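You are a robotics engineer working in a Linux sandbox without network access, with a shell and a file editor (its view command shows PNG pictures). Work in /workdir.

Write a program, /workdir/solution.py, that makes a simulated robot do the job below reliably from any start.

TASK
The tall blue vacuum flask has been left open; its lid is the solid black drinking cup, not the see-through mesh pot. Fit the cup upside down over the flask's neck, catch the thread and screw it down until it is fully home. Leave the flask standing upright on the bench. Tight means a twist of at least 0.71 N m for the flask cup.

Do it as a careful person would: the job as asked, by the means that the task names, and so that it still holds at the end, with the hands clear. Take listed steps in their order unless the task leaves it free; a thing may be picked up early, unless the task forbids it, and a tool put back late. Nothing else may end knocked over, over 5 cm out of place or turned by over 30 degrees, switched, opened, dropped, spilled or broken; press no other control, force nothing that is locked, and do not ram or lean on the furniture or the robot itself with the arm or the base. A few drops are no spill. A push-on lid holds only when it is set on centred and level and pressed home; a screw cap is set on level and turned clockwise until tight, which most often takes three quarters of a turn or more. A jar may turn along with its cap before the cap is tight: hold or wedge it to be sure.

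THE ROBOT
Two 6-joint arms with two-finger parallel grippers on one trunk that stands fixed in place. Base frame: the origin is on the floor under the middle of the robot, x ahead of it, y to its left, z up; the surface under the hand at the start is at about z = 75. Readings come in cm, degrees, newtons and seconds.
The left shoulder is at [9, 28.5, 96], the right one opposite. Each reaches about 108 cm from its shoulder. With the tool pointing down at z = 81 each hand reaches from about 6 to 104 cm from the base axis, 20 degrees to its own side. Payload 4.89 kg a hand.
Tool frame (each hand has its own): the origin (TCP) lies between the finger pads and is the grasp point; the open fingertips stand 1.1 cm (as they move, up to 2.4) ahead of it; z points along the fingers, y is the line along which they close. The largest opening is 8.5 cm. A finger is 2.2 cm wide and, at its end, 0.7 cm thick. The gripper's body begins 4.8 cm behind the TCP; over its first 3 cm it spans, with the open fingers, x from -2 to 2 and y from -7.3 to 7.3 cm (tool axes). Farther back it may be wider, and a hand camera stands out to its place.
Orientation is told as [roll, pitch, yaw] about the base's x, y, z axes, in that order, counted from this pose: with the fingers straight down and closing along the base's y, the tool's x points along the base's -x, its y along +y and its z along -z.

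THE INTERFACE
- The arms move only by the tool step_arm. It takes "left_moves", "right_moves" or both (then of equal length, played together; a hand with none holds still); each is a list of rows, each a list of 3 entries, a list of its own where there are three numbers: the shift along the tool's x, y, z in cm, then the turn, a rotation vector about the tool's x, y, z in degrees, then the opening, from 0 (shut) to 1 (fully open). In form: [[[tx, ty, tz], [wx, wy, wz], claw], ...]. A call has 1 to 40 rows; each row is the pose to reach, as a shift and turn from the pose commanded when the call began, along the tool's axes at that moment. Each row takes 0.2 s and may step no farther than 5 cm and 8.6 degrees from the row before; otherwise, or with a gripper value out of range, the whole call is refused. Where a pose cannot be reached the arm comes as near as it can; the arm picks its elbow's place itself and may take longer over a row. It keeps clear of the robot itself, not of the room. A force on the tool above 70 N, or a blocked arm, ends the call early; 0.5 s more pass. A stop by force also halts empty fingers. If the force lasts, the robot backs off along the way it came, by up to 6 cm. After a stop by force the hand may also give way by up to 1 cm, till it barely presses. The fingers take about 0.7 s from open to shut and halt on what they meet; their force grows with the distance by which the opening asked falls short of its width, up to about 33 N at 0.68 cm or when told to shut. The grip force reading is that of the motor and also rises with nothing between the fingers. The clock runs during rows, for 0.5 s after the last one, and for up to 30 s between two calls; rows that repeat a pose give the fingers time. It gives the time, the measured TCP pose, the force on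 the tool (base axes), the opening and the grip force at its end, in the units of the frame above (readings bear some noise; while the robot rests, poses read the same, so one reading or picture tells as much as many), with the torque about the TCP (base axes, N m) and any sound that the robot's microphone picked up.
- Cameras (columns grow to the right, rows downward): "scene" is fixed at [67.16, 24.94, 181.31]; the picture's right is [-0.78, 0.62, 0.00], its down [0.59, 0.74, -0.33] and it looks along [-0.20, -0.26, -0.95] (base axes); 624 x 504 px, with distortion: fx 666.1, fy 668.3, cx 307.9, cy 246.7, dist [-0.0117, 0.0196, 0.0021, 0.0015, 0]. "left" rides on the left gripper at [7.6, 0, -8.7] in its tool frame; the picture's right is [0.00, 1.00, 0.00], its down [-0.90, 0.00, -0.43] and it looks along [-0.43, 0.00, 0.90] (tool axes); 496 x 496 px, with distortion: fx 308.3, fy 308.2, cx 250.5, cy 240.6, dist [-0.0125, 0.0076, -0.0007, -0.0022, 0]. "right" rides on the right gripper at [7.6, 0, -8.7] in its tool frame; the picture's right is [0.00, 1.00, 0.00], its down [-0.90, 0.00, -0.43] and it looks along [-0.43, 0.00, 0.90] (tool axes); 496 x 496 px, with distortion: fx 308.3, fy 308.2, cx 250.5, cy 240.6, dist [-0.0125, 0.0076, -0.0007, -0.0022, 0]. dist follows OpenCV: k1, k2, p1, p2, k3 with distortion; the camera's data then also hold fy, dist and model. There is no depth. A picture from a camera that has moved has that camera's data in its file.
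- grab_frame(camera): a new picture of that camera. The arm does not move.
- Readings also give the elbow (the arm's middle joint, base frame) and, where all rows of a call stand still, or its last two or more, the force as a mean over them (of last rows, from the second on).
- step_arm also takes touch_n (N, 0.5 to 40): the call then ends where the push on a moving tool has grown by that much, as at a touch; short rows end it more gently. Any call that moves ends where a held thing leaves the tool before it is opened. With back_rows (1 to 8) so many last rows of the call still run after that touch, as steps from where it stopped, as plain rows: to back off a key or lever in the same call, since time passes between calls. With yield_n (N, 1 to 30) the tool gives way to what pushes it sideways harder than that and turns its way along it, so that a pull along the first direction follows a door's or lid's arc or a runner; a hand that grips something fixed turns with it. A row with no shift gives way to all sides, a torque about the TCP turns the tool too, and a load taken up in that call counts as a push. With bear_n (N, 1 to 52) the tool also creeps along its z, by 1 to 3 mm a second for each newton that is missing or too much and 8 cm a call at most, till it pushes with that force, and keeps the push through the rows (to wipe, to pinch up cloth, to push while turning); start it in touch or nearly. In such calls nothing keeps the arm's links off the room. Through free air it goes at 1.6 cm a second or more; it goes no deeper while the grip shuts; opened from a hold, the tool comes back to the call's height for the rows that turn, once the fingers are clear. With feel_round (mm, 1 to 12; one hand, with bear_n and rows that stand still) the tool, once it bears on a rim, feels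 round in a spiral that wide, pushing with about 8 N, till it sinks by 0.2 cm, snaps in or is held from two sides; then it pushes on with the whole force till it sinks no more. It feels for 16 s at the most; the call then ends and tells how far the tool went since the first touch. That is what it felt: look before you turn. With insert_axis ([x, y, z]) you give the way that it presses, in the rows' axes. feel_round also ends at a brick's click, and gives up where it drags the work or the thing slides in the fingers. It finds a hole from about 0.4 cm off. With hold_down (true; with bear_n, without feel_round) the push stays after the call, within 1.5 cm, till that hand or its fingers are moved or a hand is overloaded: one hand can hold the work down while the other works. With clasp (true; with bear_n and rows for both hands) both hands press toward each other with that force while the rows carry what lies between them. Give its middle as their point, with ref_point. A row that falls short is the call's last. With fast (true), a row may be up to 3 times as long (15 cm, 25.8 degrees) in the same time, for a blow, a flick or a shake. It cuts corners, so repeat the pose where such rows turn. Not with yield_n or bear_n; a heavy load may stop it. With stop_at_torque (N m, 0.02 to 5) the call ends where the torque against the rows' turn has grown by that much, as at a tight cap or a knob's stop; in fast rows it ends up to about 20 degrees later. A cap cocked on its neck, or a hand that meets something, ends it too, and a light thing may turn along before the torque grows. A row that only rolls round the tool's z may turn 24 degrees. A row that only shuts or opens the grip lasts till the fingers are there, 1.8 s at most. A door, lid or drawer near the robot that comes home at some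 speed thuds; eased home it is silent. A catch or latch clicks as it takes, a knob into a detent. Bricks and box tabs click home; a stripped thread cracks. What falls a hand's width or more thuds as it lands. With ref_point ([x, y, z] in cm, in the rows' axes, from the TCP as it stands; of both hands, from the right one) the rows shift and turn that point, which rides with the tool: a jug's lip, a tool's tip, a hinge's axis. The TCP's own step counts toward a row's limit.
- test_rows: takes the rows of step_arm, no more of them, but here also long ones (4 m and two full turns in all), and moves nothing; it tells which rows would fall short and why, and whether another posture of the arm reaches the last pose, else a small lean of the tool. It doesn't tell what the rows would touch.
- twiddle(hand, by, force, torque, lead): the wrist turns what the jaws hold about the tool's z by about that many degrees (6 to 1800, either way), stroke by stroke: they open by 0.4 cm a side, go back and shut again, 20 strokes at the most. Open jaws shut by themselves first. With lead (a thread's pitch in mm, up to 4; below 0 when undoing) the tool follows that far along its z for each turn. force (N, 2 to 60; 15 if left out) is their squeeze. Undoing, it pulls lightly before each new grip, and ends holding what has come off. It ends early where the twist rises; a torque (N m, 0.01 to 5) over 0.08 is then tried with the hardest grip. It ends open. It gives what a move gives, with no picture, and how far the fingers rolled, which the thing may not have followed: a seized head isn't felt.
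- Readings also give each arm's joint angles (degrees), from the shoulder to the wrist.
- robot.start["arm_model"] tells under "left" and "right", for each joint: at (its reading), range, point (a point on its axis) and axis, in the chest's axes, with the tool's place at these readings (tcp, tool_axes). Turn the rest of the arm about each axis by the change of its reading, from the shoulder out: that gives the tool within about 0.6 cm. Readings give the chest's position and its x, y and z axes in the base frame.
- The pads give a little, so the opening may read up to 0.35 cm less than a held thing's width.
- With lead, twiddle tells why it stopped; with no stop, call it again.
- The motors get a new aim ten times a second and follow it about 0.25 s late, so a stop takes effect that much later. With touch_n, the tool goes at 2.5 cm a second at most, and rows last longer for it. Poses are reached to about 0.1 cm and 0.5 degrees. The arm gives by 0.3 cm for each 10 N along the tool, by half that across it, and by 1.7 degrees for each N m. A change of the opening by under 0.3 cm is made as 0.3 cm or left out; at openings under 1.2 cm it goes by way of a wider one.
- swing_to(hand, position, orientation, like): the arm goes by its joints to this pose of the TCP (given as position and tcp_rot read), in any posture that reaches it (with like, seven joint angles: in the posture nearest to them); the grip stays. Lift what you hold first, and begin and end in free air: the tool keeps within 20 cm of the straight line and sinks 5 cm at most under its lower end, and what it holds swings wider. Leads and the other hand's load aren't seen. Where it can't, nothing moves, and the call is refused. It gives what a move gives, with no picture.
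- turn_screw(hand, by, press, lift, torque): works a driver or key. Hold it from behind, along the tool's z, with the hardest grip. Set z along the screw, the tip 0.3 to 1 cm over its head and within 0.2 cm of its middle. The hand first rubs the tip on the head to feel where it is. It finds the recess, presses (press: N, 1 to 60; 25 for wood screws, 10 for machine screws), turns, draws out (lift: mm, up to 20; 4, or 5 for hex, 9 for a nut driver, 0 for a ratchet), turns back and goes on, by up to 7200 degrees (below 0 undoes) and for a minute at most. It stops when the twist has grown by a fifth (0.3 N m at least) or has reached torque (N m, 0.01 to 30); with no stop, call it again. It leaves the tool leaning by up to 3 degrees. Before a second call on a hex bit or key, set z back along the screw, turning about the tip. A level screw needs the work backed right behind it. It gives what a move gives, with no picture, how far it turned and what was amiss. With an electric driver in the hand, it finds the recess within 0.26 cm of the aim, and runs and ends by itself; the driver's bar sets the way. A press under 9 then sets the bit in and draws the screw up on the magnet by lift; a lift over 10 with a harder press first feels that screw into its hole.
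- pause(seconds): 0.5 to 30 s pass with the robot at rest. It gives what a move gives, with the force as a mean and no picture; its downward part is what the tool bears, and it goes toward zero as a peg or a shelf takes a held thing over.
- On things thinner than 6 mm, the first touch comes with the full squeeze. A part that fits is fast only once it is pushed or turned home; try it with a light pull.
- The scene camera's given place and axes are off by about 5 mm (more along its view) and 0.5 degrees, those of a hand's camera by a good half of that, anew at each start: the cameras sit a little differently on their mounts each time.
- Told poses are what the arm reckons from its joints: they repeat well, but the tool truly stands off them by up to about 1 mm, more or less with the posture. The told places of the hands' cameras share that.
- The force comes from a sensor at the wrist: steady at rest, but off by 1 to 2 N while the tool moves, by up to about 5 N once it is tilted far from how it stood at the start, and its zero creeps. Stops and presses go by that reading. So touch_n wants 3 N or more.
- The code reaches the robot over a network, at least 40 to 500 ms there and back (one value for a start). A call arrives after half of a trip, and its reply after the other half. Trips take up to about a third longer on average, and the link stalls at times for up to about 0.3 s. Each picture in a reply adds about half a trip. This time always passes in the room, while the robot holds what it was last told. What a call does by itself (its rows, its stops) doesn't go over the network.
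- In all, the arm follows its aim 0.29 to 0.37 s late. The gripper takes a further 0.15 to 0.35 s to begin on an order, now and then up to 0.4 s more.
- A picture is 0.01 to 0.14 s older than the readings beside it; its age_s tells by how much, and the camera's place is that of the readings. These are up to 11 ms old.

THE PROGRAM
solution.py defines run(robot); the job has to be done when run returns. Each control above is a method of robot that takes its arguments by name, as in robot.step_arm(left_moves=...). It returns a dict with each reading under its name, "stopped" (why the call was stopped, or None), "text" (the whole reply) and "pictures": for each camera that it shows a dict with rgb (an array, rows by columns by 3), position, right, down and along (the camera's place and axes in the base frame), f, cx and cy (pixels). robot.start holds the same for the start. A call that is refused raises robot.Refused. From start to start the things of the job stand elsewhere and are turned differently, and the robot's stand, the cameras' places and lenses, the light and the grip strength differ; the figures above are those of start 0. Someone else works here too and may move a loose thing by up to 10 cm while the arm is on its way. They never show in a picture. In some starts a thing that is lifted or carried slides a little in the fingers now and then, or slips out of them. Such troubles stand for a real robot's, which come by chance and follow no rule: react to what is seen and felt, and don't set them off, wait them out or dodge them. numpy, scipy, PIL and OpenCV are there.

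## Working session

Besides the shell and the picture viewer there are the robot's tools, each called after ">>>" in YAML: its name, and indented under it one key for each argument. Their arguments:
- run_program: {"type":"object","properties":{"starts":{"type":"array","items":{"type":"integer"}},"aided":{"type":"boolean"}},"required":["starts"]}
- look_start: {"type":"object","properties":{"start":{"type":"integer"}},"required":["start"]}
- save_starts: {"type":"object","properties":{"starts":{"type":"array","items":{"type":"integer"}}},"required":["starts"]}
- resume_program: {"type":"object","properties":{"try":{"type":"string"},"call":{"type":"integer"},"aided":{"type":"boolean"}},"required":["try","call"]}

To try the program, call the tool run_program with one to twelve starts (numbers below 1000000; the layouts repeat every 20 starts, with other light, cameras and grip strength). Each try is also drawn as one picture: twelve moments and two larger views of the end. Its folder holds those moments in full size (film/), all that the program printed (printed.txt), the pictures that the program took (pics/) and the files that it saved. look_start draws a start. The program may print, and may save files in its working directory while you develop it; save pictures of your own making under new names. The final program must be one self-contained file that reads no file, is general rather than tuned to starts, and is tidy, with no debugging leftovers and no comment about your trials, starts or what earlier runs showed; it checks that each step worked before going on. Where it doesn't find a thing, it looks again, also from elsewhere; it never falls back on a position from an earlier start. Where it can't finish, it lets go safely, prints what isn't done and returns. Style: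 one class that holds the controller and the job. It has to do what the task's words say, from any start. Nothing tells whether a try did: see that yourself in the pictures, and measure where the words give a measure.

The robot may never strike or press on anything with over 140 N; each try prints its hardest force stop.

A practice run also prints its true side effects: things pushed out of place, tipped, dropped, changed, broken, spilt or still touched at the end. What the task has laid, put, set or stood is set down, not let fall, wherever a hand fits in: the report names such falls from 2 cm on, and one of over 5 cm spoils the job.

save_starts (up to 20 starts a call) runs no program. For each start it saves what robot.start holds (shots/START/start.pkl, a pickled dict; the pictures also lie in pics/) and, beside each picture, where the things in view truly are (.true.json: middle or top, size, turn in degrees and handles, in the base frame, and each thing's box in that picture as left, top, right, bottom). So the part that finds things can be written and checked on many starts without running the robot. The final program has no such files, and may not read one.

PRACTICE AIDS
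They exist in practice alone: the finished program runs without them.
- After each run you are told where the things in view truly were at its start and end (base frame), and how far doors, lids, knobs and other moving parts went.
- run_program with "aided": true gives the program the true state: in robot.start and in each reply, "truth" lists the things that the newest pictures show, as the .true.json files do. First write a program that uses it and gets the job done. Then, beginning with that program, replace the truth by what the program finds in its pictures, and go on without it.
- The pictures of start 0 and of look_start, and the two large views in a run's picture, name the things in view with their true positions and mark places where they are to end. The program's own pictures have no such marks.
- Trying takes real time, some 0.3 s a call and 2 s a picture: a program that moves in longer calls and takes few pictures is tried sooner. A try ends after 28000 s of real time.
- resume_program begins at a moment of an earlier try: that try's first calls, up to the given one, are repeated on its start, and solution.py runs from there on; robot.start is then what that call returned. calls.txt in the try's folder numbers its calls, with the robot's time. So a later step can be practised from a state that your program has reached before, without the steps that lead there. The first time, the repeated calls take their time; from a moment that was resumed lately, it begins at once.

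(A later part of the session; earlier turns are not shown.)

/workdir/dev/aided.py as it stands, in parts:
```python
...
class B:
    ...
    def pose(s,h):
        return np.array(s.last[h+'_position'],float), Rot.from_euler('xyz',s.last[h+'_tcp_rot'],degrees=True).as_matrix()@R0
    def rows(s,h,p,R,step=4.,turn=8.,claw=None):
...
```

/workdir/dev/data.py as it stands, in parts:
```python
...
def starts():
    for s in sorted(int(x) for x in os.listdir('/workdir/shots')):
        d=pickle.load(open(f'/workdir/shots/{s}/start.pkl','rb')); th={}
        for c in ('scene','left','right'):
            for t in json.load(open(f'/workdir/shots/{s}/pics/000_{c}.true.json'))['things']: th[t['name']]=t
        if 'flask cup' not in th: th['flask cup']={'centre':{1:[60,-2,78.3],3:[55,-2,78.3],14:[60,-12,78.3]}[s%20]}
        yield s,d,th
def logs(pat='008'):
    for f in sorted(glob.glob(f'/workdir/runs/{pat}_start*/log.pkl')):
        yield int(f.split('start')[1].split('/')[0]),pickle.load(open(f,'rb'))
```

View /workdir/dev/t.png

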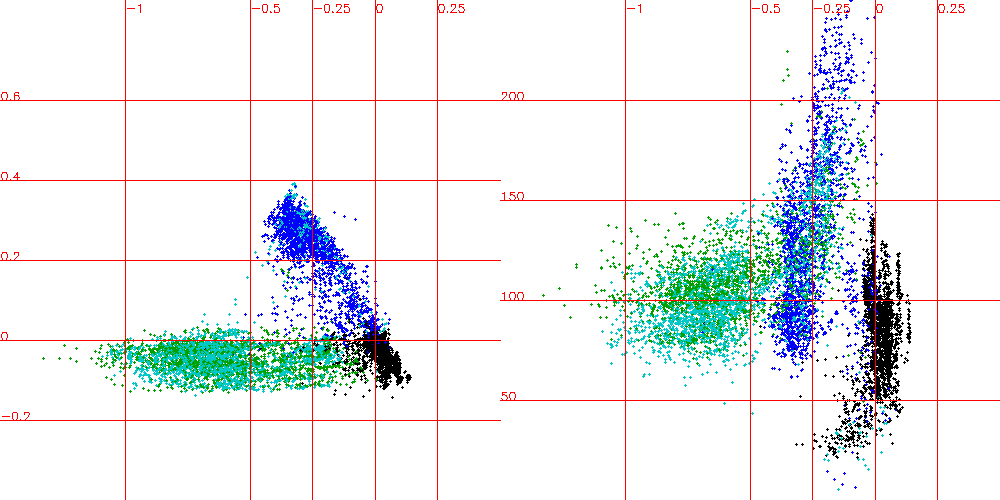

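```bash
cd /workdir/dev; cat > p1_vision.py <<'E'
"""Screw the black drinking cup onto the blue vacuum flask.

One hand takes the cup from above, the other steadies the flask from the side where it stands.
Both things are found by fitting their outlines to the pictures; the thread is worked by feel.
Lengths are in cm, angles in degrees, forces in N and twists in N m.
"""
from types import SimpleNamespace

import cv2
import numpy as np
from scipy.optimize import least_squares
from scipy.spatial.transform import Rotation

BENCH = 75.0
UP = np.array([0.0, 0.0, 1.0])
TOOL_DOWN = np.diag([-1.0, 1.0, -1.0])

# Solids of revolution: convex parts, each a list of (radius, height) rings.
FLASK = SimpleNamespace(colour="blue", radius=3.8, height=25.3, parts=[
    [(3.8, 1.2), (3.8, 18.6), (3.65, 18.95)],
    [(2.72, 19.0), (2.72, 25.15), (2.62, 25.3)]])
CUP = SimpleNamespace(colour="black", radius=3.65, height=6.6, parts=[
    [(3.65, 0.0), (3.65, 0.4), (3.42, 5.5), (3.25, 6.15), (2.8, 6.55)]])


# ---------------------------------------------------------------- geometry

def unit(vector):
    return vector / np.linalg.norm(vector, axis=-1, keepdims=True)


def wrap(angle):
    return (angle + 180.0) % 360.0 - 180.0


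def turn(rotation_vector):
    return Rotation.from_rotvec(rotation_vector, degrees=True).as_matrix()


def heading(azimuth):
    return np.array([np.cos(np.radians(azimuth)), np.sin(np.radians(azimuth)), 0.0])


def azimuth_of(vector):
    return np.degrees(np.arctan2(vector[1], vector[0]))


def angle_between(a, b):
    return np.degrees(np.arccos(np.clip(np.dot(unit(a), unit(b)), -1.0, 1.0)))


def tool_axes(azimuth, lean=0.0):
    """Axes of a tool that leans from straight down toward an azimuth, its camera on the low side."""
    return turn(azimuth * UP) @ turn([0.0, -lean, 0.0]) @ TOOL_DOWN


def box(xs, ys, zs):
    return np.array([(x, y, z) for x in xs for y in ys for z in zs], float)


def rings(part, count=72):
    around = heading(0.0) * np.cos(np.linspace(0, 2 * np.pi, count, endpoint=False))[:, None] \
        + heading(90.0) * np.sin(np.linspace(0, 2 * np.pi, count, endpoint=False))[:, None]
    return np.concatenate([around * radius + UP * height for radius, height in part])


# ---------------------------------------------------------------- pictures

def ramp(value, low, high):
    return np.clip((value - low) / (high - low), 0.0, 1.0)


def make_view(picture, mount):
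    """A picture with its camera model and soft maps of bench green, flask blue and cup black.

    mount is the correction to the camera's told place: a shift and a turn in its own axes.
    """
    rgb = cv2.GaussianBlur(np.asarray(picture["rgb"], np.float32), (0, 0), 0.8)
    red, green, blue = np.moveaxis(cv2.GaussianBlur(rgb, (0, 0), 0.8), 2, 0)
    redness = np.log((red + 8) / (green + 8))
    blueness = np.log((blue + 8) / (green + 8))
    plain = (redness < -0.4) & (blueness < 0.1)
    blueness -= np.median(blueness[plain]) if plain.mean() > 0.02 else -0.04
    untinted = 1 - ramp(np.abs(blueness), 0.12, 0.2)
    greenness = ramp(green - red, 8, 18)
    maps = {"bench": greenness * untinted,
            "blue": ramp(blueness, 0.08, 0.2) * ramp(blue - red, 8, 22),
            "black": (1 - greenness) * (1 - ramp(np.abs(blueness), 0.15, 0.25))
            * (1 - ramp(redness, 0.17, 0.27)) * (1 - ramp(green, 145, 180))}
    return SimpleNamespace(
        rgb=rgb, maps=maps, clear=np.pad(np.ones(np.subtract(red.shape, 8), np.float32), 4), mount=mount,
        position=np.array(picture["position"], float),
        axes=np.array([picture["right"], picture["down"], picture["along"]], float),
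        focal=np.array([picture["f"], picture.get("fy", picture["f"])]),
        centre=np.array([picture["cx"], picture["cy"]]), dist=picture.get("dist", np.zeros(5)))


def sight_lines(view, points, mount=None):
    """Where points lie on the ideal image plane, and whether they are in front of the camera."""
    mount = view.mount if mount is None else mount
    local = ((points - view.position) @ view.axes.T - mount[:3]) @ turn(mount[3:])
    return local[..., :2] / np.maximum(local[..., 2:], 0.5), local[..., 2] > 0.5


def project(view, points, mount=None):
    plane, in_front = sight_lines(view, points, mount)
    x, y = plane[..., 0], plane[..., 1]
    k1, k2, p1, p2, k3 = view.dist
    r2 = np.minimum(x * x + y * y, 2.0)
    radial = 1 + r2 * (k1 + r2 * (k2 + r2 * k3))
    bent = np.stack([x * radial + 2 * p1 * x * y + p2 * (r2 + 2 * x * x),
                     y * radial + 2 * p2 * x * y + p1 * (r2 + 2 * y * y)], axis=-1)
    return np.where(in_front[..., None], bent * view.focal + view.centre, -1e3)


def sample(image, pixels):
    """Interpolated values at a 2-d array of pixels; zero outside the picture."""
    pixels = np.clip(pixels, -1e3, 1e4).astype(np.float32)
    return cv2.remap(image, pixels[..., 0], pixels[..., 1], cv2.INTER_LINEAR)


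def hide(view, points):
    """Mark the part of a view that is covered by the convex hull of these points."""
    hull = cv2.convexHull(project(view, points).round().astype(np.int32))
    cv2.fillConvexPoly(view.clear, hull, 0.0)
    cv2.polylines(view.clear, [hull], True, 0.0, 9)


def hide_gripper(view, position, axes, width):
    half = width / 2
    blocks = [box((-2.0, 2.0), (-7.3, 7.3), (-7.0, -5.2))]
    for side in (-1, 1):
        blocks.append(box((-1.1, 1.1), (side * half, side * (half + 1.3)), (-2.4, 1.2 + 0.3 * (8.5 - width))))
        blocks.append(np.vstack([box((-1.4, 1.4), (side * (half + 0.4), side * (half + 2.8)), (-2.0,)),
                                 box((-2.0, 2.0), (side * 2.5, side * 7.3), (-5.6,))]))
    for block in blocks:
        hide(view, position + block @ axes.T)


def contrast(view, colour, inside, outside):
    """Per candidate: how much its inner points have the colour and its outer ones don't, and the share seen."""
    means, shares = [], []
    for points in (inside, outside):
        pixels = project(view, points)
        seen = sample(view.clear, pixels)
        means.append((sample(view.maps[colour], pixels) * seen).sum(1) / np.maximum(seen.sum(1), 1.0))
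        shares.append(seen.mean(1))
    return means[0] * (means[0] - means[1]), np.minimum(*shares)


def flask_probes(view, feet):
    """Points just inside and just outside the outline of an upright flask at each of these feet."""
    away = unit((feet - view.position) * [1, 1, 0] + 1e-6)
    frames = np.stack([away, np.cross(UP, away), np.broadcast_to(UP, away.shape)], axis=1)
    levels = (3, 7, 11, 15, 18.5)
    inside = np.vstack([box((0,), (-3.2, 3.2), levels), box((-3.2,), (0,), levels), box((0,), (-2.2, 2.2), (21,))])
    outside = np.vstack([box((0,), (-4.9, 4.9), levels), box((0,), (-4.4, 4.4), (24,)),
                         box((-5.0,), (-1, 1), (0,)), box((4.0,), (-1, 1), (26,))])
    return feet[:, None] + inside @ frames, feet[:, None] + outside @ frames


def cup_probes(view, feet):
    """Points inside and outside the outline of the cup, however it rests at each of these places."""
    middles = feet + UP * CUP.height / 2
    along = unit(middles - view.position)
    across = unit(np.cross(along, heading(0.0)))
    frames = np.stack([across, np.cross(along, across), along], axis=1)
    inside = np.vstack([rings([(3.1, 0)], 16), rings([(1.6, 0)], 6)])
    return middles[:, None] + inside @ frames, middles[:, None] + rings([(5.2, 0)], 16) @ frames


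def search(views, thing, middle, reach, step):
    """Places on the bench around middle where the views show the thing, as (score, place), best first."""
    offsets = np.arange(-reach, reach + step / 2, step)
    feet = box(middle[0] + offsets, middle[1] + offsets, (BENCH,))
    total, weight = np.zeros(len(feet)), np.full(len(feet), 0.3)
    for view in views:
        score, share = contrast(view, thing.colour, *(flask_probes if thing is FLASK else cup_probes)(view, feet))
        total += score * share
        weight += share
    scores, found = total / weight, []
    while len(found) < 4 and scores.max() > 0.15:
        best = scores.argmax()
        found.append((scores[best], feet[best]))
        scores[np.linalg.norm(feet - feet[best], axis=1) < 6] = 0
    return found


def outline(view, thing, origin, axes):
    """Points of the thing, in its own frame, that make its outline in a view, and the outline's normals."""
    hulls, found = [], []
    for part in thing.parts:
        points = rings(part)
        plane = (sight_lines(view, origin + points @ axes.T)[0] * view.focal).astype(np.float32)
        order = cv2.convexHull(plane, returnPoints=False)[:, 0]
        order = np.append(order, order[0])
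        sides = np.diff(plane[order], axis=0)
        run = np.append(0, np.cumsum(np.linalg.norm(sides, axis=1)))
        marks = np.linspace(0, run[-1], int(np.clip(run[-1] / 4, 48, 300)), endpoint=False)
        local = np.stack([np.interp(marks, run, points[order, k]) for k in range(3)], axis=1)
        along = unit(sides[np.searchsorted(run, marks, side="right") - 1])
        hulls.append(plane[order])
        found.append((local, np.stack([along[:, 1], -along[:, 0]], axis=1)))
    kept = []
    for index, (local, normals) in enumerate(found):
        plane = sight_lines(view, origin + local @ axes.T)[0] * view.focal
        keep = sample(view.clear, project(view, origin + local @ axes.T)[None])[0] > 0.99
        for hull in hulls[:index] + hulls[index + 1:]:
            keep &= np.array([cv2.pointPolygonTest(hull, tuple(spot), True) < -2 for spot in plane.tolist()])
        kept.append((local[keep], normals[keep]))
    return np.vstack([k[0] for k in kept]), np.vstack([k[1] for k in kept])


def find_edges(view, thing, origin, axes, reach):
    """Look across the expected outline for the step from the thing's colour to its background."""
    local, normals = outline(view, thing, origin, axes)
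    expected = len(local)
    if not expected:
        return SimpleNamespace(view=view, local=local, normals=normals, pixels=normals, expected=0)
    start = project(view, origin + local @ axes.T)
    offsets = np.arange(-reach - 4, reach + 4.25, 0.5)
    lines = start[:, None] + offsets[None, :, None] * normals[:, None]
    shade = np.sqrt(sample(view.rgb, lines) + 8)
    colour = sample(view.maps[thing.colour], lines)
    slope = np.linalg.norm(shade[:, 9:-7] - shade[:, 7:-9], axis=2)
    fits = np.clip((colour[:, :-16] + colour[:, 3:-13] - colour[:, 13:-3] - colour[:, 16:]) / 2, 0, 1)
    rows = np.arange(expected)
    best = np.clip((slope * fits).argmax(1), 1, slope.shape[1] - 2)
    for _ in range(2):
        best = np.clip(best + (slope[rows, best + 1] > slope[rows, best])
                       - (slope[rows, best - 1] > slope[rows, best]), 1, slope.shape[1] - 2)
    before, peak, after = (slope[rows, best + k] for k in (-1, 0, 1))
    fine = np.clip(0.5 * (after - before) / np.maximum(2 * peak - before - after, 1e-6), -1, 1)
    pixels = start + (offsets[8 + best] + 0.5 * fine)[:, None] * normals
    good = (fits[rows, best] > 0.3) & (peak > 0.15) & (sample(view.clear, pixels[None])[0] > 0.99)
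    return SimpleNamespace(view=view, local=local[good], normals=normals[good], pixels=pixels[good],
                           expected=expected)


def misses(edges, origin, axes, mount=None):
    return ((project(edges.view, origin + edges.local @ axes.T, mount) - edges.pixels) * edges.normals).sum(1)


def solve(errors, spread):
    """The correction that best explains errors(correction) in pixels, each entry within its spread."""
    spread = np.asarray(spread, float)
    free = spread > 0

    def expand(scaled):
        correction = np.zeros(len(spread))
        correction[free] = scaled * spread[free]
        return correction

    def residuals(scaled):
        error = errors(expand(scaled))
        return np.append(np.sign(error) * np.sqrt(np.log1p(error ** 2)), scaled)

    return expand(least_squares(residuals, np.zeros(free.sum()), x_scale="jac", max_nfev=25).x)


def fit(views, thing, origin, axes, spread, frame=np.eye(3), reaches=(12, 5, 2.5)):
    """Fit the thing's pose to its outline in the views; spread bounds its shift and turn along frame's axes."""
    prior = (np.array(origin, float), np.array(axes, float))
    origin, axes = prior

    def moved(change):
        return prior[0] + frame @ change[:3], turn(frame @ change[3:]) @ prior[1]

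    for reach in reaches:
        edges = [find_edges(view, thing, origin, axes, reach) for view in views]
        origin, axes = moved(solve(lambda c: np.concatenate([misses(e, *moved(c)) for e in edges]), spread))
    hits = sum((np.abs(misses(e, origin, axes)) < 1.3).sum() for e in edges)
    return SimpleNamespace(origin=origin, axes=axes, edges=edges,
                           quality=hits / max(sum(e.expected for e in edges), 40))


def fit_mount(fits):
    """Correct a hand camera's mount from its fits of one thing at rest, seen from several sides."""
    origin = np.mean([f.origin for f in fits], axis=0)
    edges = [e for f in fits for e in f.edges]
    mount = edges[0].view.mount

    def errors(change):
        return np.concatenate([misses(e, origin + change[:3], fits[0].axes, mount + change[3:]) for e in edges])

    change = solve(errors, [3, 3, 0] + [0.3] * 3 + [0.3] * 3)
    return SimpleNamespace(origin=origin + change[:3], mount=mount + change[3:],
                           quality=np.mean(np.abs(errors(change)) < 1.3))
E
cat > c.py <<'E'
from p1_vision import *; from data import *; import time
def mk(p,pose=None,w=8.5,mount=None):
    v=make_view(p,np.zeros(6) if mount is None else mount)
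    if pose is not None: hide_gripper(v,*pose,w)
    return v
def sv(d):
    return [mk(p,None if k=='scene' else (np.array(d[k+'_position']),TOOL_DOWN)) for k,p in d['pictures'].items()]
def draw(v,f,thing,sc=1):
    im=v.rgb[:,:,::-1].clip(0,255).astype(np.uint8).copy(); im[v.clear<.5,2]=120
    im=cv2.resize(im,None,fx=sc,fy=sc,interpolation=cv2.INTER_CUBIC)
    if f:
        l,n=outline(v,thing,f.origin,f.axes)
        for p in project(v,f.origin+l@f.axes.T): cv2.circle(im,tuple(((p+.5)*sc-.5).round().astype(int)),1,(0,255,255),-1)
        for e in f.edges:
            if e.view is v:
                for p in e.pixels: cv2.circle(im,tuple(((p+.5)*sc-.5).round().astype(int)),1,(0,0,255),-1)
    return im
if __name__=='__main__':
  for s,d,th in starts():
    t=time.time(); V=sv(d); o=f'{s:2d}'
    for T,n in ((FLASK,'vacuum flask'),(CUP,'flask cup')):
        r=search(V,T,(65,0),45,1.)
        o+=' | '+' '.join('%.2f(%.1f)'%(a,np.linalg.norm((p-th[n]['centre'])[:2])) for a,p in r[:3])
    print(o,'%.1fs'%(time.time()-t))
E
python3 c.py
```

```text
 0 | 0.79(0.2) 0.46(39.9) 0.39(56.9) | 0.80(1.4) 0.66(19.2) 0.58(32.8) 0.3s
 1 | 0.53(0.1) 0.35(48.3) 0.35(38.2) | 0.88(0.0) 0.64(20.8) 0.55(30.8) 0.3s
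 2 | 0.66(0.6) 0.32(21.8) 0.30(31.6) | 0.76(0.0) 0.65(20.0) 0.50(30.8) 0.3s
 3 | 0.61(0.4) 0.38(65.3) 0.37(50.0) | 0.82(0.0) 0.69(20.0) 0.67(30.8) 0.3s
 4 | 0.81(0.6) 0.36(57.4) 0.33(23.2) | 0.80(0.0) 0.59(20.0) 0.44(33.5) 0.3s
 5 | 0.89(0.3) 0.43(20.2) 0.39(56.7) | 0.89(20.0) 0.79(1.0) 0.68(30.8) 0.3s
 6 | 0.75(0.8) 0.42(20.3) 0.26(59.0) | 0.69(0.0) 0.67(20.8) 0.48(31.8) 0.3s
 7 | 0.74(0.7) 0.42(73.8) 0.37(32.2) | 0.77(0.0) 0.51(20.0) 0.46(30.8) 0.2s
 8 | 0.48(1.0) 0.35(20.1) 0.23(50.1) | 0.77(0.0) 0.54(20.0) 0.49(33.7) 0.3s
 9 | 0.67(0.4) 0.37(23.7) 0.33(58.6) | 0.69(0.0) 0.56(20.2) 0.41(39.8) 0.3s
10 | 0.77(0.5) 0.47(50.6) 0.43(20.2) | 0.81(0.0) 0.49(20.8) 0.47(30.6) 0.3s
11 | 0.56(0.3) 0.40(20.5) 0.39(60.8) | 0.75(1.0) 0.56(20.0) 0.48(34.0) 0.3s
12 | 0.76(0.4) 0.45(17.4) 0.39(63.2) | 0.75(0.0) 0.56(19.4) 0.53(29.8) 0.3s
13 | 0.59(0.1) 0.35(55.1) 0.34(51.7) | 0.72(0.0) 0.67(18.6) 0.50(30.6) 0.3s
14 | 0.84(0.8) 0.41(52.4) 0.39(52.7) | 0.80(0.0) 0.62(20.0) 0.54(30.8) 0.3s
15 | 0.54(1.1) 0.25(23.0) 0.22(69.5) | 0.74(20.0) 0.73(0.0) 0.39(31.8) 0.3s
16 | 0.77(1.2) 0.40(51.7) 0.37(25.7) | 0.77(20.0) 0.75(0.0) 0.70(30.8) 0.2s
17 | 0.74(0.6) 0.37(50.3) 0.35(50.4) | 0.79(20.0) 0.69(0.0) 0.62(30.8) 0.3s
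18 | 0.81(0.7) 0.40(56.9) 0.34(69.5) | 0.76(0.0) 0.72(20.0) 0.57(32.6) 0.3s
19 | 0.77(0.3) 0.37(60.7) 0.34(16.8) | 0.84(19.2) 0.73(1.0) 0.60(32.6) 0.2s
```

```bash
cd /workdir/dev; cat > d.py <<'E'
from c import *
def tv(e,n):
    for t in e['truth']:
        if t['name']==n: return np.array([*t['centre'][:2],t['foot_top_z'][0]])
def ev(e,mount=None):
    return mk(e['pic'],*((e['pose'][e['cam']],e['width'][e['cam']]) if e['cam']!='scene' else (None,0)),mount=mount)
if __name__=='__main__':
  ims=[]
  for s,L in logs():
    if s not in (4,): continue
    for e in L:
        if e['tag'] in('Ltop','Lpre','Lin','Rtop','Rcup108','Rcup87','lifted','hover'):
            T,n=(FLASK,'vacuum flask') if e['tag'][0]=='L' or e['tag']=='Rtop' else (CUP,'flask cup')
            v=ev(e); t0=time.time()
            sp=[2,2,0,0,0,0]
            if e['tag'] in('lifted','hover'): sp=[1,1,1,3,3,0]
            f=fit([v],T,tv(e,n),np.eye(3),sp)
            print(s,e['tag'],np.round(f.origin-tv(e,n),2),round(f.quality,2),round(angle_between(f.axes[:,2],UP),1),'%.2fs'%(time.time()-t0))
            ims.append(draw(v,f,T))
  ims=[ims[i] for i in (0,3,4,6,8,9,10,11)]
  cv2.imwrite('t.png',np.vstack([np.hstack(ims[:4]),np.hstack(ims[4:])]))
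E
python3 d.py
```

```text
4 Ltop [-0.2  -0.29  0.  ] 0.84 0.0 0.04s
4 Ltop [-0.38  0.12  0.  ] 0.82 0.0 0.03s
4 Ltop [-0.07  0.41  0.  ] 0.81 0.0 0.03s
4 Lpre [-0.16 -0.09  0.  ] 0.91 0.0 0.05s
4 Lin [-0.11  0.    0.  ] 0.96 0.0 0.04s
4 Rtop [0.22 0.   0.  ] 0.84 0.0 0.04s
4 Rtop [-0.03 -0.2   0.  ] 0.73 0.0 0.03s
4 Rtop [-0.2   0.04  0.  ] 0.75 0.0 0.03s
4 Rcup108 [-0.33  0.08  0.  ] 0.78 0.0 0.03s
4 Rcup87 [-0.24  0.03  0.  ] 0.77 0.0 0.02s
4 lifted [-0.28  0.04  0.04] 0.83 0.9 0.03s
4 hover [ 0.28 -0.06 -0.02] 0.67 2.8 0.03s
```

View /workdir/dev/t.png

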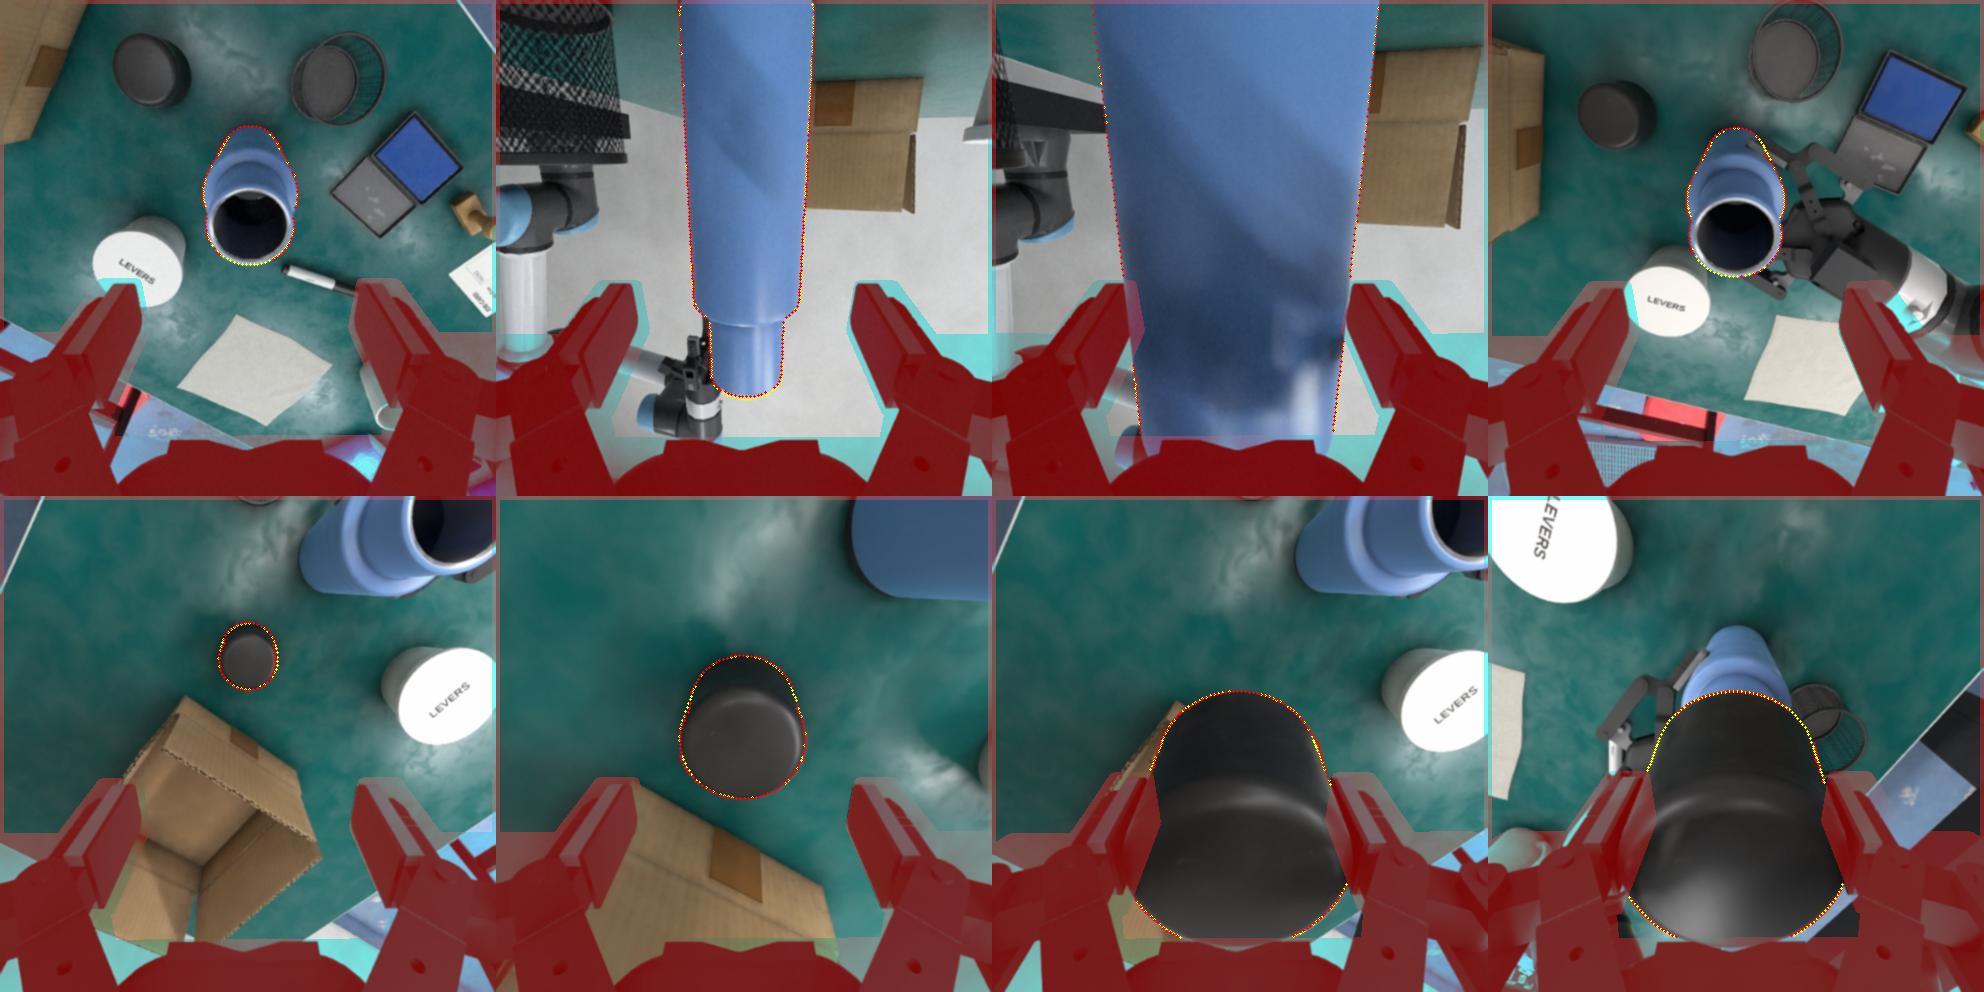

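```bash
cd /workdir/dev; cat > e.py <<'E'
from d import *
import collections,sys
res=collections.defaultdict(list)
for s,L in logs(sys.argv[1] if len(sys.argv)>1 else '008'):
    if s==7: continue
    out=f'{s:2d}'
    for cam,top in (('left','Ltop'),('right','Rtop')):
        E=[e for e in L if e['tag']==top]; n='vacuum flask'
        F=[fit([ev(e)],FLASK,tv(e,n),np.eye(3),[2,2,0,0,0,0]) for e in E]
        m=fit_mount(F); out+=f' {cam} {np.round(m.origin-tv(E[0],n),2)[:2]} q{m.quality:.2f}'
        items=[]
        for e in L:
            if e['cam']!=cam or e['tag'] in('r0','Lheld','down','Lhigh'): continue
            T,n=(FLASK,'vacuum flask') if e['tag'][0]=='L' or e['tag']=='Rtop' else (CUP,'flask cup')
            if tv(e,n) is None: continue
            hand=e['tag'] in('lifted','hover')
            f=fit([ev(e,m.mount)],T,tv(e,n),np.eye(3),[.5,.5,.5,2,2,0] if hand else [2,2,0,0,0,0])
            d=(f.origin-tv(e,n))@e['pose'][cam][1]
            res['err',e['tag']].append([*d,angle_between(f.axes[:,2],UP),f.quality])
            items.append((e['tag'],T,f,tv(e,n)))
        ch=solve(lambda c:np.concatenate([misses(f.edges[0],t+c[6:9] if T is FLASK else t+c[9:12],np.eye(3),m.mount+c[:6]) for g,T,f,t in items if g not in('lifted','hover')]),[.3]*6+[.05,.05,.03]*2)
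        out+=' dm'+str(np.round(ch[:6],2))
        for g,T,f,t in items:
            if g in('lifted','hover'): continue
            ed=f.edges[0]; o=t+(ch[6:9] if T is FLASK else ch[9:12]); r=-misses(ed,o,np.eye(3),m.mount+ch[:6])*((o+ed.local-ed.view.position)@ed.view.axes[2])/ed.view.focal[0]
            for z,x in zip(ed.local[:,2],r):
                bins=[0,1.25,5,15,18.55,18.7,18.99,25.1,25.2,26] if T is FLASK else [0,.01,.5,1.5,3,4.5,5.45,5.6,6.2,7]
                res['prof',T.colour,'side' if g in('Lpre','Lnear','Lin') else 'hand' if g=='grip' else 'top',bins[np.searchsorted(bins,z,'right')-1]].append(x)
    print(out)
np.set_printoptions(suppress=True,precision=2)
for k in sorted(res):
    a=np.array(res[k])
    if k[0]=='err': print(k[1],a.mean(0),a.std(0),'minq',round(a[:,4].min(),2))
    elif len(a)>15: print(k[1:],len(a),round(np.median(a),3),end='; ')
E
python3 e.py
```

```text
 1 left [-0.02  0.02] q1.00 dm[ 0.02 -0.12 -0.28 -0.35 -0.08  0.29] right [ 0.04 -0.03] q0.99 dm[-0.08 -0.   -0.07 -0.08  0.14  0.07]
13 left [ 0.03 -0.02] q0.97 dm[ 0.01 -0.16 -0.32 -0.43 -0.01 -0.34] right [ 0.11 -0.03] q0.88 dm[-0.03 -0.06 -0.02 -0.16  0.12  0.08]
 2 left [0.02 0.06] q1.00 dm[-0.08 -0.09 -0.32 -0.31  0.17 -0.07] right [-0.03 -0.  ] q0.81 dm[ 0.02 -0.03  0.12 -0.01  0.04  0.04]
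 3 left [0.07 0.02] q0.93 dm[-0.03 -0.23 -0.22 -0.42  0.1   0.02] right [-0.02 -0.03] q0.92 dm[ 0.04  0.14  0.01  0.27 -0.09 -0.05]
 4 left [-0.01  0.04] q1.00 dm[-0.06 -0.09 -0.28 -0.31  0.13 -0.04] right [0.01 0.04] q0.91 dm[ 0.02 -0.04 -0.06 -0.15 -0.05  0.03]
 5 left [0.06 0.06] q1.00 dm[-0.03 -0.16 -0.36 -0.42  0.12 -0.2 ] right [ 0.16 -0.07] q0.80 dm[ 0.04 -0.11  0.38 -0.05  0.05  0.02]
 6 left [0.02 0.08] q1.00 dm[-0.02 -0.15 -0.3  -0.4   0.    0.01] right [0.   0.03] q0.90 dm[-0.02  0.24 -0.04  0.28  0.04  0.04]
 8 left [-0.04 -0.  ] q1.00 dm[ 0.01 -0.09 -0.24 -0.24 -0.06  0.27] right [-0.04 -0.09] q0.63 dm[-0.1  -0.23  0.44 -0.22  0.23  0.04]
 9 left [-0.01 -0.  ] q0.99 dm[-0.01 -0.07 -0.28 -0.23 -0.03  0.13] right [ 0.05 -0.03] q0.86 dm[ 0.   -0.01  0.06 -0.01  0.04  0.04]
Lin [-0.04  0.01  0.23  0.    0.92] [0.01 0.03 0.04 0.   0.08] minq 0.74
Lnear [-0.04  0.01  0.22  0.    0.88] [0.01 0.03 0.06 0.   0.08] minq 0.7
Lpre [-0.04  0.    0.21  0.    0.9 ] [0.01 0.03 0.06 0.   0.06] minq 0.73
Ltop [-0.01  0.02 -0.    0.    0.8 ] [0.05 0.03 0.   0.   0.06] minq 0.62
Rcup [ 0.1  -0.05 -0.    0.    0.79] [0.06 0.05 0.   0.   0.09] minq 0.57
Rcup108 [ 0.08 -0.03  0.    0.    0.79] [0.06 0.05 0.   0.   0.1 ] minq 0.56
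Rcup87 [ 0.04 -0.01 -0.    0.    0.63] [0.07 0.04 0.   0.   0.15] minq 0.33
Rcup95 [ 0.04 -0.   -0.    0.    0.73] [0.12 0.04 0.   0.   0.14] minq 0.47
Rtop [-0.01 -0.01 -0.    0.    0.69] [0.07 0.06 0.   0.   0.12] minq 0.45
grip [0.07 0.02 0.   0.   0.57] [0.1  0.05 0.   0.   0.11] minq 0.4
hover [ 0.11 -0.03 -0.08  1.7   0.62] [0.07 0.07 0.36 0.47 0.1 ] minq 0.44
lifted [ 0.15  0.02 -0.01  3.06  0.85] [0.08 0.09 0.26 1.31 0.04] minq 0.78
('black', 'hand', 0) 383 0.005; ('black', 'hand', 0.01) 41 0.061; ('black', 'hand', 0.5) 44 -0.008; ('black', 'hand', 1.5) 44 -0.047; ('black', 'hand', 5.6) 102 -0.005; ('black', 'hand', 6.2) 133 -0.006; ('black', 'top', 0) 640 0.03; ('black', 'top', 0.01) 122 0.05; ('black', 'top', 0.5) 28 0.014; ('black', 'top', 1.5) 61 -0.102; ('black', 'top', 3) 78 -0.099; ('black', 'top', 4.5) 55 -0.072; ('black', 'top', 5.45) 573 -0.014; ('black', 'top', 5.6) 752 0.021; ('blue', 'side', 0) 17 -0.085; ('blue', 'side', 1.25) 497 -0.002; ('blue', 'side', 5) 2411 -0.003; ('blue', 'side', 15) 915 -0.018; ('blue', 'side', 18.55) 149 0.001; ('blue', 'side', 18.7) 154 0.064; ('blue', 'side', 18.99) 510 0.015; ('blue', 'side', 25.1) 202 0.01; ('blue', 'side', 25.2) 201 -0.025; ('blue', 'top', 0) 816 -0.007; ('blue', 'top', 1.25) 189 0.001; ('blue', 'top', 5) 559 0.01; ('blue', 'top', 15) 182 -0.001; ('blue', 'top', 18.55) 1081 0.041; ('blue', 'top', 25.1) 1344 0.004; 
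```

```bash
cd /workdir/dev; cat > f.py <<'E'
from d import *
np.set_printoptions(suppress=True,precision=2,linewidth=150)
def shapes(p):
    r,h0,h1,r2,h2,rn,h3,r4,h4, a0,b0,a1,b1,a2,b2,a3,b3,a4,b4=p
    return [[(r,h0),(r,h1),(r2,h2)],[(rn,19.),(rn,h3),(r4,h4)]], [[(a0,0),(a0,b0),(a1,b1)],[(a1,b1),(a2,b2),(a3,b3),(a4,b4)]]
p=np.array([3.8,1.2,18.7,3.65,19.05,2.73,25.15,2.62,25.3, 3.68,.4,3.53,1.3,3.42,5.4,3.27,6.15,2.8,6.55]); p0=p.copy()
sig=np.array([.02,.2,.2,.1,.2,.05,.1,.05,.03, .05,.2,.05,.3,.05,.3,.1,.2,.2,.05])
G=[]
for s,L in logs():
    if s==7: continue
    for cam in('left','right'):
        it=[]
        for e in L:
            if e['cam']!=cam or e['tag'] in('r0','Lheld','down','Lhigh','lifted','hover','Rcup'): continue
            T,n=(FLASK,'vacuum flask') if e['tag'][0]=='L' or e['tag']=='Rtop' else (CUP,'flask cup')
            if tv(e,n) is not None: it.append([ev(e),T,tv(e,n),None,e['tag']])
        G.append([it,np.zeros(12)])
def sd(v,parts,o,px):
    best=np.full(len(px),-1e9)
    for part in parts:
        pts=rings(part); pl=(sight_lines(v,o+pts)[0]*300).astype(np.float32); H=pl[cv2.convexHull(pl,returnPoints=False)[:,0]].astype(float)
        e=np.roll(H,-1,0)-H; n=unit(np.c_[e[:,1],-e[:,0]]); best=np.maximum(best,-((px@n.T)-(H*n).sum(1)).max(1))
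    return best
def und(v,px):
    K=np.array([[v.focal[0],0,v.centre[0]],[0,v.focal[1],v.centre[1]],[0,0,1]]); return cv2.undistortPoints(px.reshape(-1,1,2).astype(float),K,np.array(v.dist,float))[:,0]*300
def org(x,c): return x[2]+(c[6:9] if x[1] is FLASK else c[9:12])
def gres(g,p,c):
    sh=shapes(p); r=[]
    for x in g[0]:
        x[0].mount=c[:6]; r.append(sd(x[0],sh[x[1] is CUP],org(x,c),x[3]))
    return np.concatenate(r)
sc=np.array([.3]*6+[.06,.06,.02]*2)
for it in range(5):
    FLASK.parts,CUP.parts=shapes(p)
    A=np.diag(1/sig**2)*25; b=A@(p0-p); keep=[]; tot=[]
    for g in G:
        for x in g[0]:
            x[0].mount=g[1][:6]; f=fit([x[0]],x[1],org(x,g[1]),np.eye(3),[.5,.5,0,0,0,0],reaches=(8,3)); x[3]=und(x[0],f.edges[0].pixels)
        r=gres(g,p,g[1]); w=1/(1+(r/(1. if it else 5))**2); tot.append(np.median(abs(r)))
        Jp=np.stack([(gres(g,p+1e-2*d,g[1])-r)/1e-2 for d in np.eye(len(p))],1); Jc=np.stack([(gres(g,p,g[1]+1e-2*d)-r)/1e-2 for d in np.eye(12)],1)
        C=Jc.T*w@Jc+np.diag(9/sc**2); B=Jp.T*w@Jc; gc=-Jc.T*w@r-9*g[1]/sc**2
        A+=Jp.T*w@Jp-B@np.linalg.solve(C,B.T); b+=-Jp.T*w@r-B@np.linalg.solve(C,gc); keep.append((C,B,gc))
    dp=np.linalg.solve(A,b); p+=dp
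    for g,(C,B,gc) in zip(G,keep): g[1]=g[1]+np.linalg.solve(C,gc-B.T@dp)
    print(round(np.mean(tot),3),p)
M=np.array([g[1] for g in G]); print(M[::2].mean(0),M[1::2].mean(0),M.std(0),sep='\n')
E
python3 f.py
```

```text
2.355 [ 3.79  1.31 18.97  3.69 19.15  2.74 25.16  2.64 25.3   3.7   0.39  3.54  1.31  3.41  5.49  3.27  6.23  2.9   6.56]
0.501 [ 3.79  1.31 19.    3.7  19.17  2.74 25.21  2.63 25.3   3.71  0.39  3.53  1.3   3.41  5.48  3.28  6.17  2.86  6.55]
0.357 [ 3.8   1.32 19.01  3.7  19.18  2.74 25.23  2.62 25.3   3.71  0.39  3.53  1.3   3.41  5.49  3.29  6.15  2.85  6.55]
0.315 [ 3.8   1.32 19.01  3.7  19.19  2.74 25.23  2.62 25.3   3.71  0.4   3.53  1.3   3.41  5.49  3.29  6.13  2.85  6.55]
0.308 [ 3.8   1.32 19.01  3.7  19.19  2.74 25.23  2.62 25.3   3.71  0.41  3.53  1.3   3.41  5.49  3.29  6.13  2.85  6.55]
[-0.03 -0.08  0.02 -0.27  0.01 -0.04  0.    0.02  0.    0.    0.    0.  ]
[-0.01  0.13  0.23 -0.1  -0.    0.    0.01  0.01  0.    0.    0.02 -0.  ]
[0.14 0.16 0.48 0.15 0.13 0.15 0.03 0.02 0.   0.02 0.02 0.  ]
```

```bash
cd /workdir/dev; python3 - <<'E'
s=open('p1_vision.py').read()
a=s.index('FLASK = Simple'); b=s.index('\n\n# ----')
s=s[:a]+'''FLASK = SimpleNamespace(colour="blue", radius=3.8, height=25.3, parts=[
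    [(3.8, 1.3), (3.8, 19.0), (3.7, 19.2)],
    [(2.74, 19.0), (2.74, 25.2), (2.62, 25.3)]])
CUP = SimpleNamespace(colour="black", radius=3.7, height=6.6, parts=[
    [(3.71, 0.0), (3.71, 0.4), (3.53, 1.3)],
    [(3.54, 0.9), (3.41, 5.5), (3.29, 6.13), (2.85, 6.55)]])
'''+s[b:]
s=s.replace("[3, 3, 0] + [0.3] * 3 + [0.3] * 3","[3, 3, 0, 0.2, 0.2, 0.5, 0.2, 0.2, 0.2]")
s=s.replace("tuple(spot), True) < -2 for","tuple(spot), True) < 0 for")
open('p1_vision.py','w').write(s)
E
sed -i 's/\[.3\]\*6+\[.05/[.2,.2,.5,.2,.2,.2]+[.05/' e.py; python3 e.py | cut -c1-170 | head -21
```

```text
 1 left [-0.02  0.02] q1.00 dm[ 0.02 -0.09 -0.1  -0.22 -0.08  0.26] right [ 0.02 -0.03] q0.98 dm[-0.15  0.   -0.12 -0.1   0.24  0.15]
13 left [ 0.03 -0.02] q0.98 dm[ 0.02 -0.1  -0.14 -0.25 -0.01 -0.36] right [ 0.09 -0.  ] q0.90 dm[-0.01 -0.06 -0.05 -0.13  0.06  0.06]
 2 left [0.02 0.06] q1.00 dm[-0.07 -0.06 -0.12 -0.17  0.17 -0.1 ] right [-0.06  0.01] q0.82 dm[-0.   -0.04  0.07 -0.05  0.05  0.03]
 3 left [0.07 0.02] q0.97 dm[-0.02 -0.16 -0.1  -0.28  0.11 -0.04] right [-0.02 -0.02] q0.93 dm[ 0.04  0.13  0.04  0.29 -0.09 -0.04]
 4 left [-0.01  0.03] q1.00 dm[-0.06 -0.07 -0.11 -0.18  0.13 -0.06] right [0.02 0.04] q0.93 dm[ 0.01 -0.06 -0.04 -0.15 -0.03 -0.02]
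 5 left [0.06 0.06] q0.98 dm[-0.01 -0.09 -0.18 -0.23  0.1  -0.24] right [0.11 0.04] q0.89 dm[ 0.05 -0.    0.22  0.01  0.    0.01]
 6 left [0.02 0.09] q0.99 dm[-0.03 -0.12 -0.14 -0.29  0.04 -0.02] right [-0.    0.03] q0.86 dm[ 0.01  0.21 -0.06  0.28  0.    0.  ]
 8 left [-0.04 -0.01] q1.00 dm[ 0.01 -0.08 -0.07 -0.15 -0.05  0.24] right [ 0.02 -0.01] q0.81 dm[-0.02 -0.07  0.11 -0.06  0.13  0.04]
 9 left [-0.01 -0.  ] q0.99 dm[ 0.   -0.06 -0.1  -0.14 -0.03  0.1 ] right [ 0.02 -0.02] q0.88 dm[-0.01 -0.03  0.05 -0.02  0.04  0.03]
Lin [-0.01  0.01  0.06  0.    0.94] [0.   0.03 0.03 0.   0.08] minq 0.78
Lnear [-0.01  0.01  0.07  0.    0.95] [0.01 0.02 0.04 0.   0.04] minq 0.84
Lpre [-0.01 -0.    0.07  0.    0.94] [0.01 0.03 0.05 0.   0.05] minq 0.79
Ltop [-0.01  0.02 -0.    0.    0.81] [0.05 0.03 0.   0.   0.06] minq 0.62
Rcup [ 0.04 -0.03 -0.    0.    0.76] [0.06 0.04 0.   0.   0.09] minq 0.57
Rcup108 [ 0.05 -0.02  0.    0.    0.83] [0.07 0.05 0.   0.   0.1 ] minq 0.6
Rcup87 [ 0.02 -0.   -0.    0.    0.74] [0.04 0.05 0.   0.   0.1 ] minq 0.52
Rcup95 [ 0.05 -0.   -0.    0.    0.83] [0.05 0.04 0.   0.   0.09] minq 0.57
Rtop [-0.01 -0.01 -0.    0.    0.76] [0.06 0.05 0.   0.   0.08] minq 0.54
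grip [0.04 0.04 0.   0.   0.63] [0.06 0.06 0.   0.   0.13] minq 0.4
hover [ 0.04 -0.02 -0.09  2.02  0.6 ] [0.08 0.08 0.15 0.98 0.11] minq 0.41
lifted [ 0.07  0.01 -0.03  2.91  0.81] [0.09 0.11 0.08 0.94 0.03] minq 0.76
```

```bash
cd /workdir/dev; cat > g.py <<'E'
from d import *
np.set_printoptions(suppress=True,precision=2,linewidth=170)
ims=[]
for s,L in logs():
    if s==7: continue
    E=[e for e in L if e['tag']=='Rtop']
    m=fit_mount([fit([ev(e)],FLASK,tv(e,'vacuum flask'),np.eye(3),[2,2,0,0,0,0]) for e in E]); o=f'{s:2d}'
    for e in L:
        if e['tag'] in('grip','lifted','hover'):
            p,R=e['pose']['right']; v=ev(e,m.mount)
            f=fit([v],CUP,p+R[:,2]*3.8,R@TOOL_DOWN,[1,.15,1,0,8,0],frame=R)
            o+=f" | {(f.origin-tv(e,'flask cup'))@R} {np.degrees((f.axes[:,2]@R)[0]):5.1f} q{f.quality:.2f}"
            if s in(2,13) and e['tag']!='grip': ims.append(draw(v,f,CUP,2)[340:920,200:800])
    print(o)
cv2.imwrite('t.png',np.hstack(ims[:3]))
for s,d,th in starts():
    V=sv(d); o=f'{s:2d}'
    for T,n in ((FLASK,'vacuum flask'),(CUP,'flask cup')):
        o+=' |'
        for a,p in search(V,T,(65,0),45,1.)[:3]:
            q=[fit([v],T,p,np.eye(3),[1,1,0,0,0,0]) for v in V]
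            o+=' %.2f(%2.0f)'%(a,np.linalg.norm((p-th[n]['centre'])[:2]))+str(np.array([x.quality for x in q]))
    if s<10 or s>15: print(o)
E
python3 g.py
```

```text
 1 | [-0.04  0.15  0.12]   0.8 q0.74 | [-0.05  0.26  0.05]   3.7 q0.79 | [0.02 0.14 0.07]   6.3 q0.62
13 | [-0.07  0.06  0.04]   2.2 q0.78 | [-0.05  0.03 -0.02]   5.4 q0.84 | [-0.04 -0.06 -0.08]   3.6 q0.45
 2 | [ 0.07 -0.04 -0.02]  -0.2 q0.72 | [ 0.13 -0.11  0.02]  -4.9 q0.82 | [-0.04 -0.14 -0.21]   4.1 q0.62
 3 | [ 0.06 -0.03  0.01]   0.2 q0.65 | [ 0.03 -0.04 -0.06]   4.0 q0.77 | [ 0.04 -0.04 -0.03]   4.3 q0.74
 4 | [-0.02  0.01 -0.02]   2.4 q0.87 | [-0.01  0.01 -0.11]   3.5 q0.88 | [-0.05 -0.03 -0.06]   2.4 q0.69
 5 | [ 0.14  0.   -0.19]  -0.3 q0.74 | [ 0.25  0.01 -0.15]  -5.1 q0.85 | [ 0.19 -0.03 -0.39]   4.0 q0.56
 6 | [ 0.1  -0.   -0.02]   5.3 q0.71 | [ 0.16 -0.05  0.03]   3.4 q0.81 | [ 0.08 -0.05  0.06]   4.0 q0.72
 8 | [ 0.04 -0.02 -0.16]  -0.6 q0.69 | [ 0.07 -0.09 -0.16]   3.2 q0.77 | [ 0.03 -0.12 -0.24]   2.6 q0.74
 9 | [ 0.04  0.03 -0.09]   2.4 q0.67 | [-0.01  0.05 -0.07]   3.7 q0.85 | [ 0.03  0.07 -0.06]  -1.4 q0.43
 0 | 0.79( 0)[0.9  0.88 0.82] 0.46(40)[0.28 0.   0.  ] 0.39(57)[0.   0.47 0.  ] | 0.80( 1)[0.98 0.81 0.  ] 0.66(19)[0.67 0.46 0.41] 0.58(33)[0.35 0.23 0.29]
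 1 | 0.53( 0)[1.   0.5  0.91] 0.35(48)[0.05 0.14 0.  ] 0.35(38)[0.15 0.37 0.17] | 0.88( 0)[1.   0.73 0.98] 0.64(21)[0.54 0.45 0.47] 0.55(31)[0.38 0.35 0.31]
 2 | 0.66( 1)[0.69 0.79 0.81] 0.32(22)[0.   0.33 0.21] 0.30(32)[0.13 0.   0.  ] | 0.76( 0)[0.88 0.96 0.98] 0.65(20)[0.54 0.4  0.49] 0.50(31)[0.33 0.37 0.31]
 3 | 0.61( 0)[0.86 0.7  1.  ] 0.38(65)[0.1  0.21 0.  ] 0.37(50)[0.   0.33 0.  ] | 0.82( 0)[1.   0.92 0.95] 0.69(20)[0.59 0.4  0.49] 0.67(31)[0.24 0.36 0.36]
 4 | 0.81( 1)[0.61 0.78 0.8 ] 0.36(57)[0.   0.47 0.  ] 0.33(23)[0.15 0.   0.16] | 0.80( 0)[0.84 0.83 0.96] 0.59(20)[0.53 0.51 0.43] 0.44(34)[0.37 0.   0.42]
 5 | 0.89( 0)[0.77 0.65 0.74] 0.43(20)[0.17 0.42 0.23] 0.39(57)[0.  0.4 0. ] | 0.89(20)[0.67 0.34 0.59] 0.79( 1)[1.   0.94 0.96] 0.68(31)[0.27 0.46 0.28]
 6 | 0.75( 1)[0.66 0.95 0.74] 0.42(20)[0.11 0.   0.19] 0.26(59)[0.   0.47 0.  ] | 0.69( 0)[0.96 0.92 1.  ] 0.67(21)[0.65 0.45 0.43] 0.48(32)[0.43 0.23 0.24]
 7 | 0.74( 1)[0.76 0.38 0.79] 0.42(74)[0.25 0.28 0.  ] 0.37(32)[0.15 0.1  0.27] | 0.77( 0)[1.   0.68 0.96] 0.51(20)[0.54 0.43 0.6 ] 0.46(31)[0.38 0.28 0.35]
 8 | 0.48( 1)[0.55 0.82 0.87] 0.35(20)[0.13 0.33 0.16] 0.23(50)[0.04 0.   0.  ] | 0.77( 0)[0.98 0.88 0.95] 0.54(20)[0.56 0.41 0.53] 0.49(34)[0.27 0.42 0.37]
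 9 | 0.67( 0)[0.64 0.99 1.  ] 0.37(24)[0.22 0.   0.  ] 0.33(59)[0.   0.42 0.  ] | 0.69( 0)[0.94 0.94 0.  ] 0.56(20)[0.53 0.37 0.35] 0.41(40)[0.31 0.   0.  ]
16 | 0.77( 1)[0.92 0.72 0.79] 0.40(52)[0.  0.5 0. ] 0.37(26)[0.24 0.35 0.17] | 0.77(20)[0.56 0.43 0.46] 0.75( 0)[1.   0.87 1.  ] 0.70(31)[0.33 0.4  0.33]
17 | 0.74( 1)[0.6  0.91 0.98] 0.37(50)[0.   0.33 0.  ] 0.35(50)[0.   0.   0.25] | 0.79(20)[0.49 0.42 0.4 ] 0.69( 0)[0.4  0.83 0.98] 0.62(31)[0.33 0.   0.41]
18 | 0.81( 1)[0.78 1.   0.88] 0.40(57)[0.   0.49 0.  ] 0.34(70)[0.   0.38 0.  ] | 0.76( 0)[1.  0.6 0. ] 0.72(20)[0.59 0.5  0.45] 0.57(33)[0.39 0.   0.32]
19 | 0.77( 0)[0.58 0.85 1.  ] 0.37(61)[0.   0.45 0.  ] 0.34(17)[0.18 0.   0.  ] | 0.84(19)[0.71 0.5  0.23] 0.73( 1)[1.   0.71 0.  ] 0.60(33)[0.43 0.   0.3 ]
```

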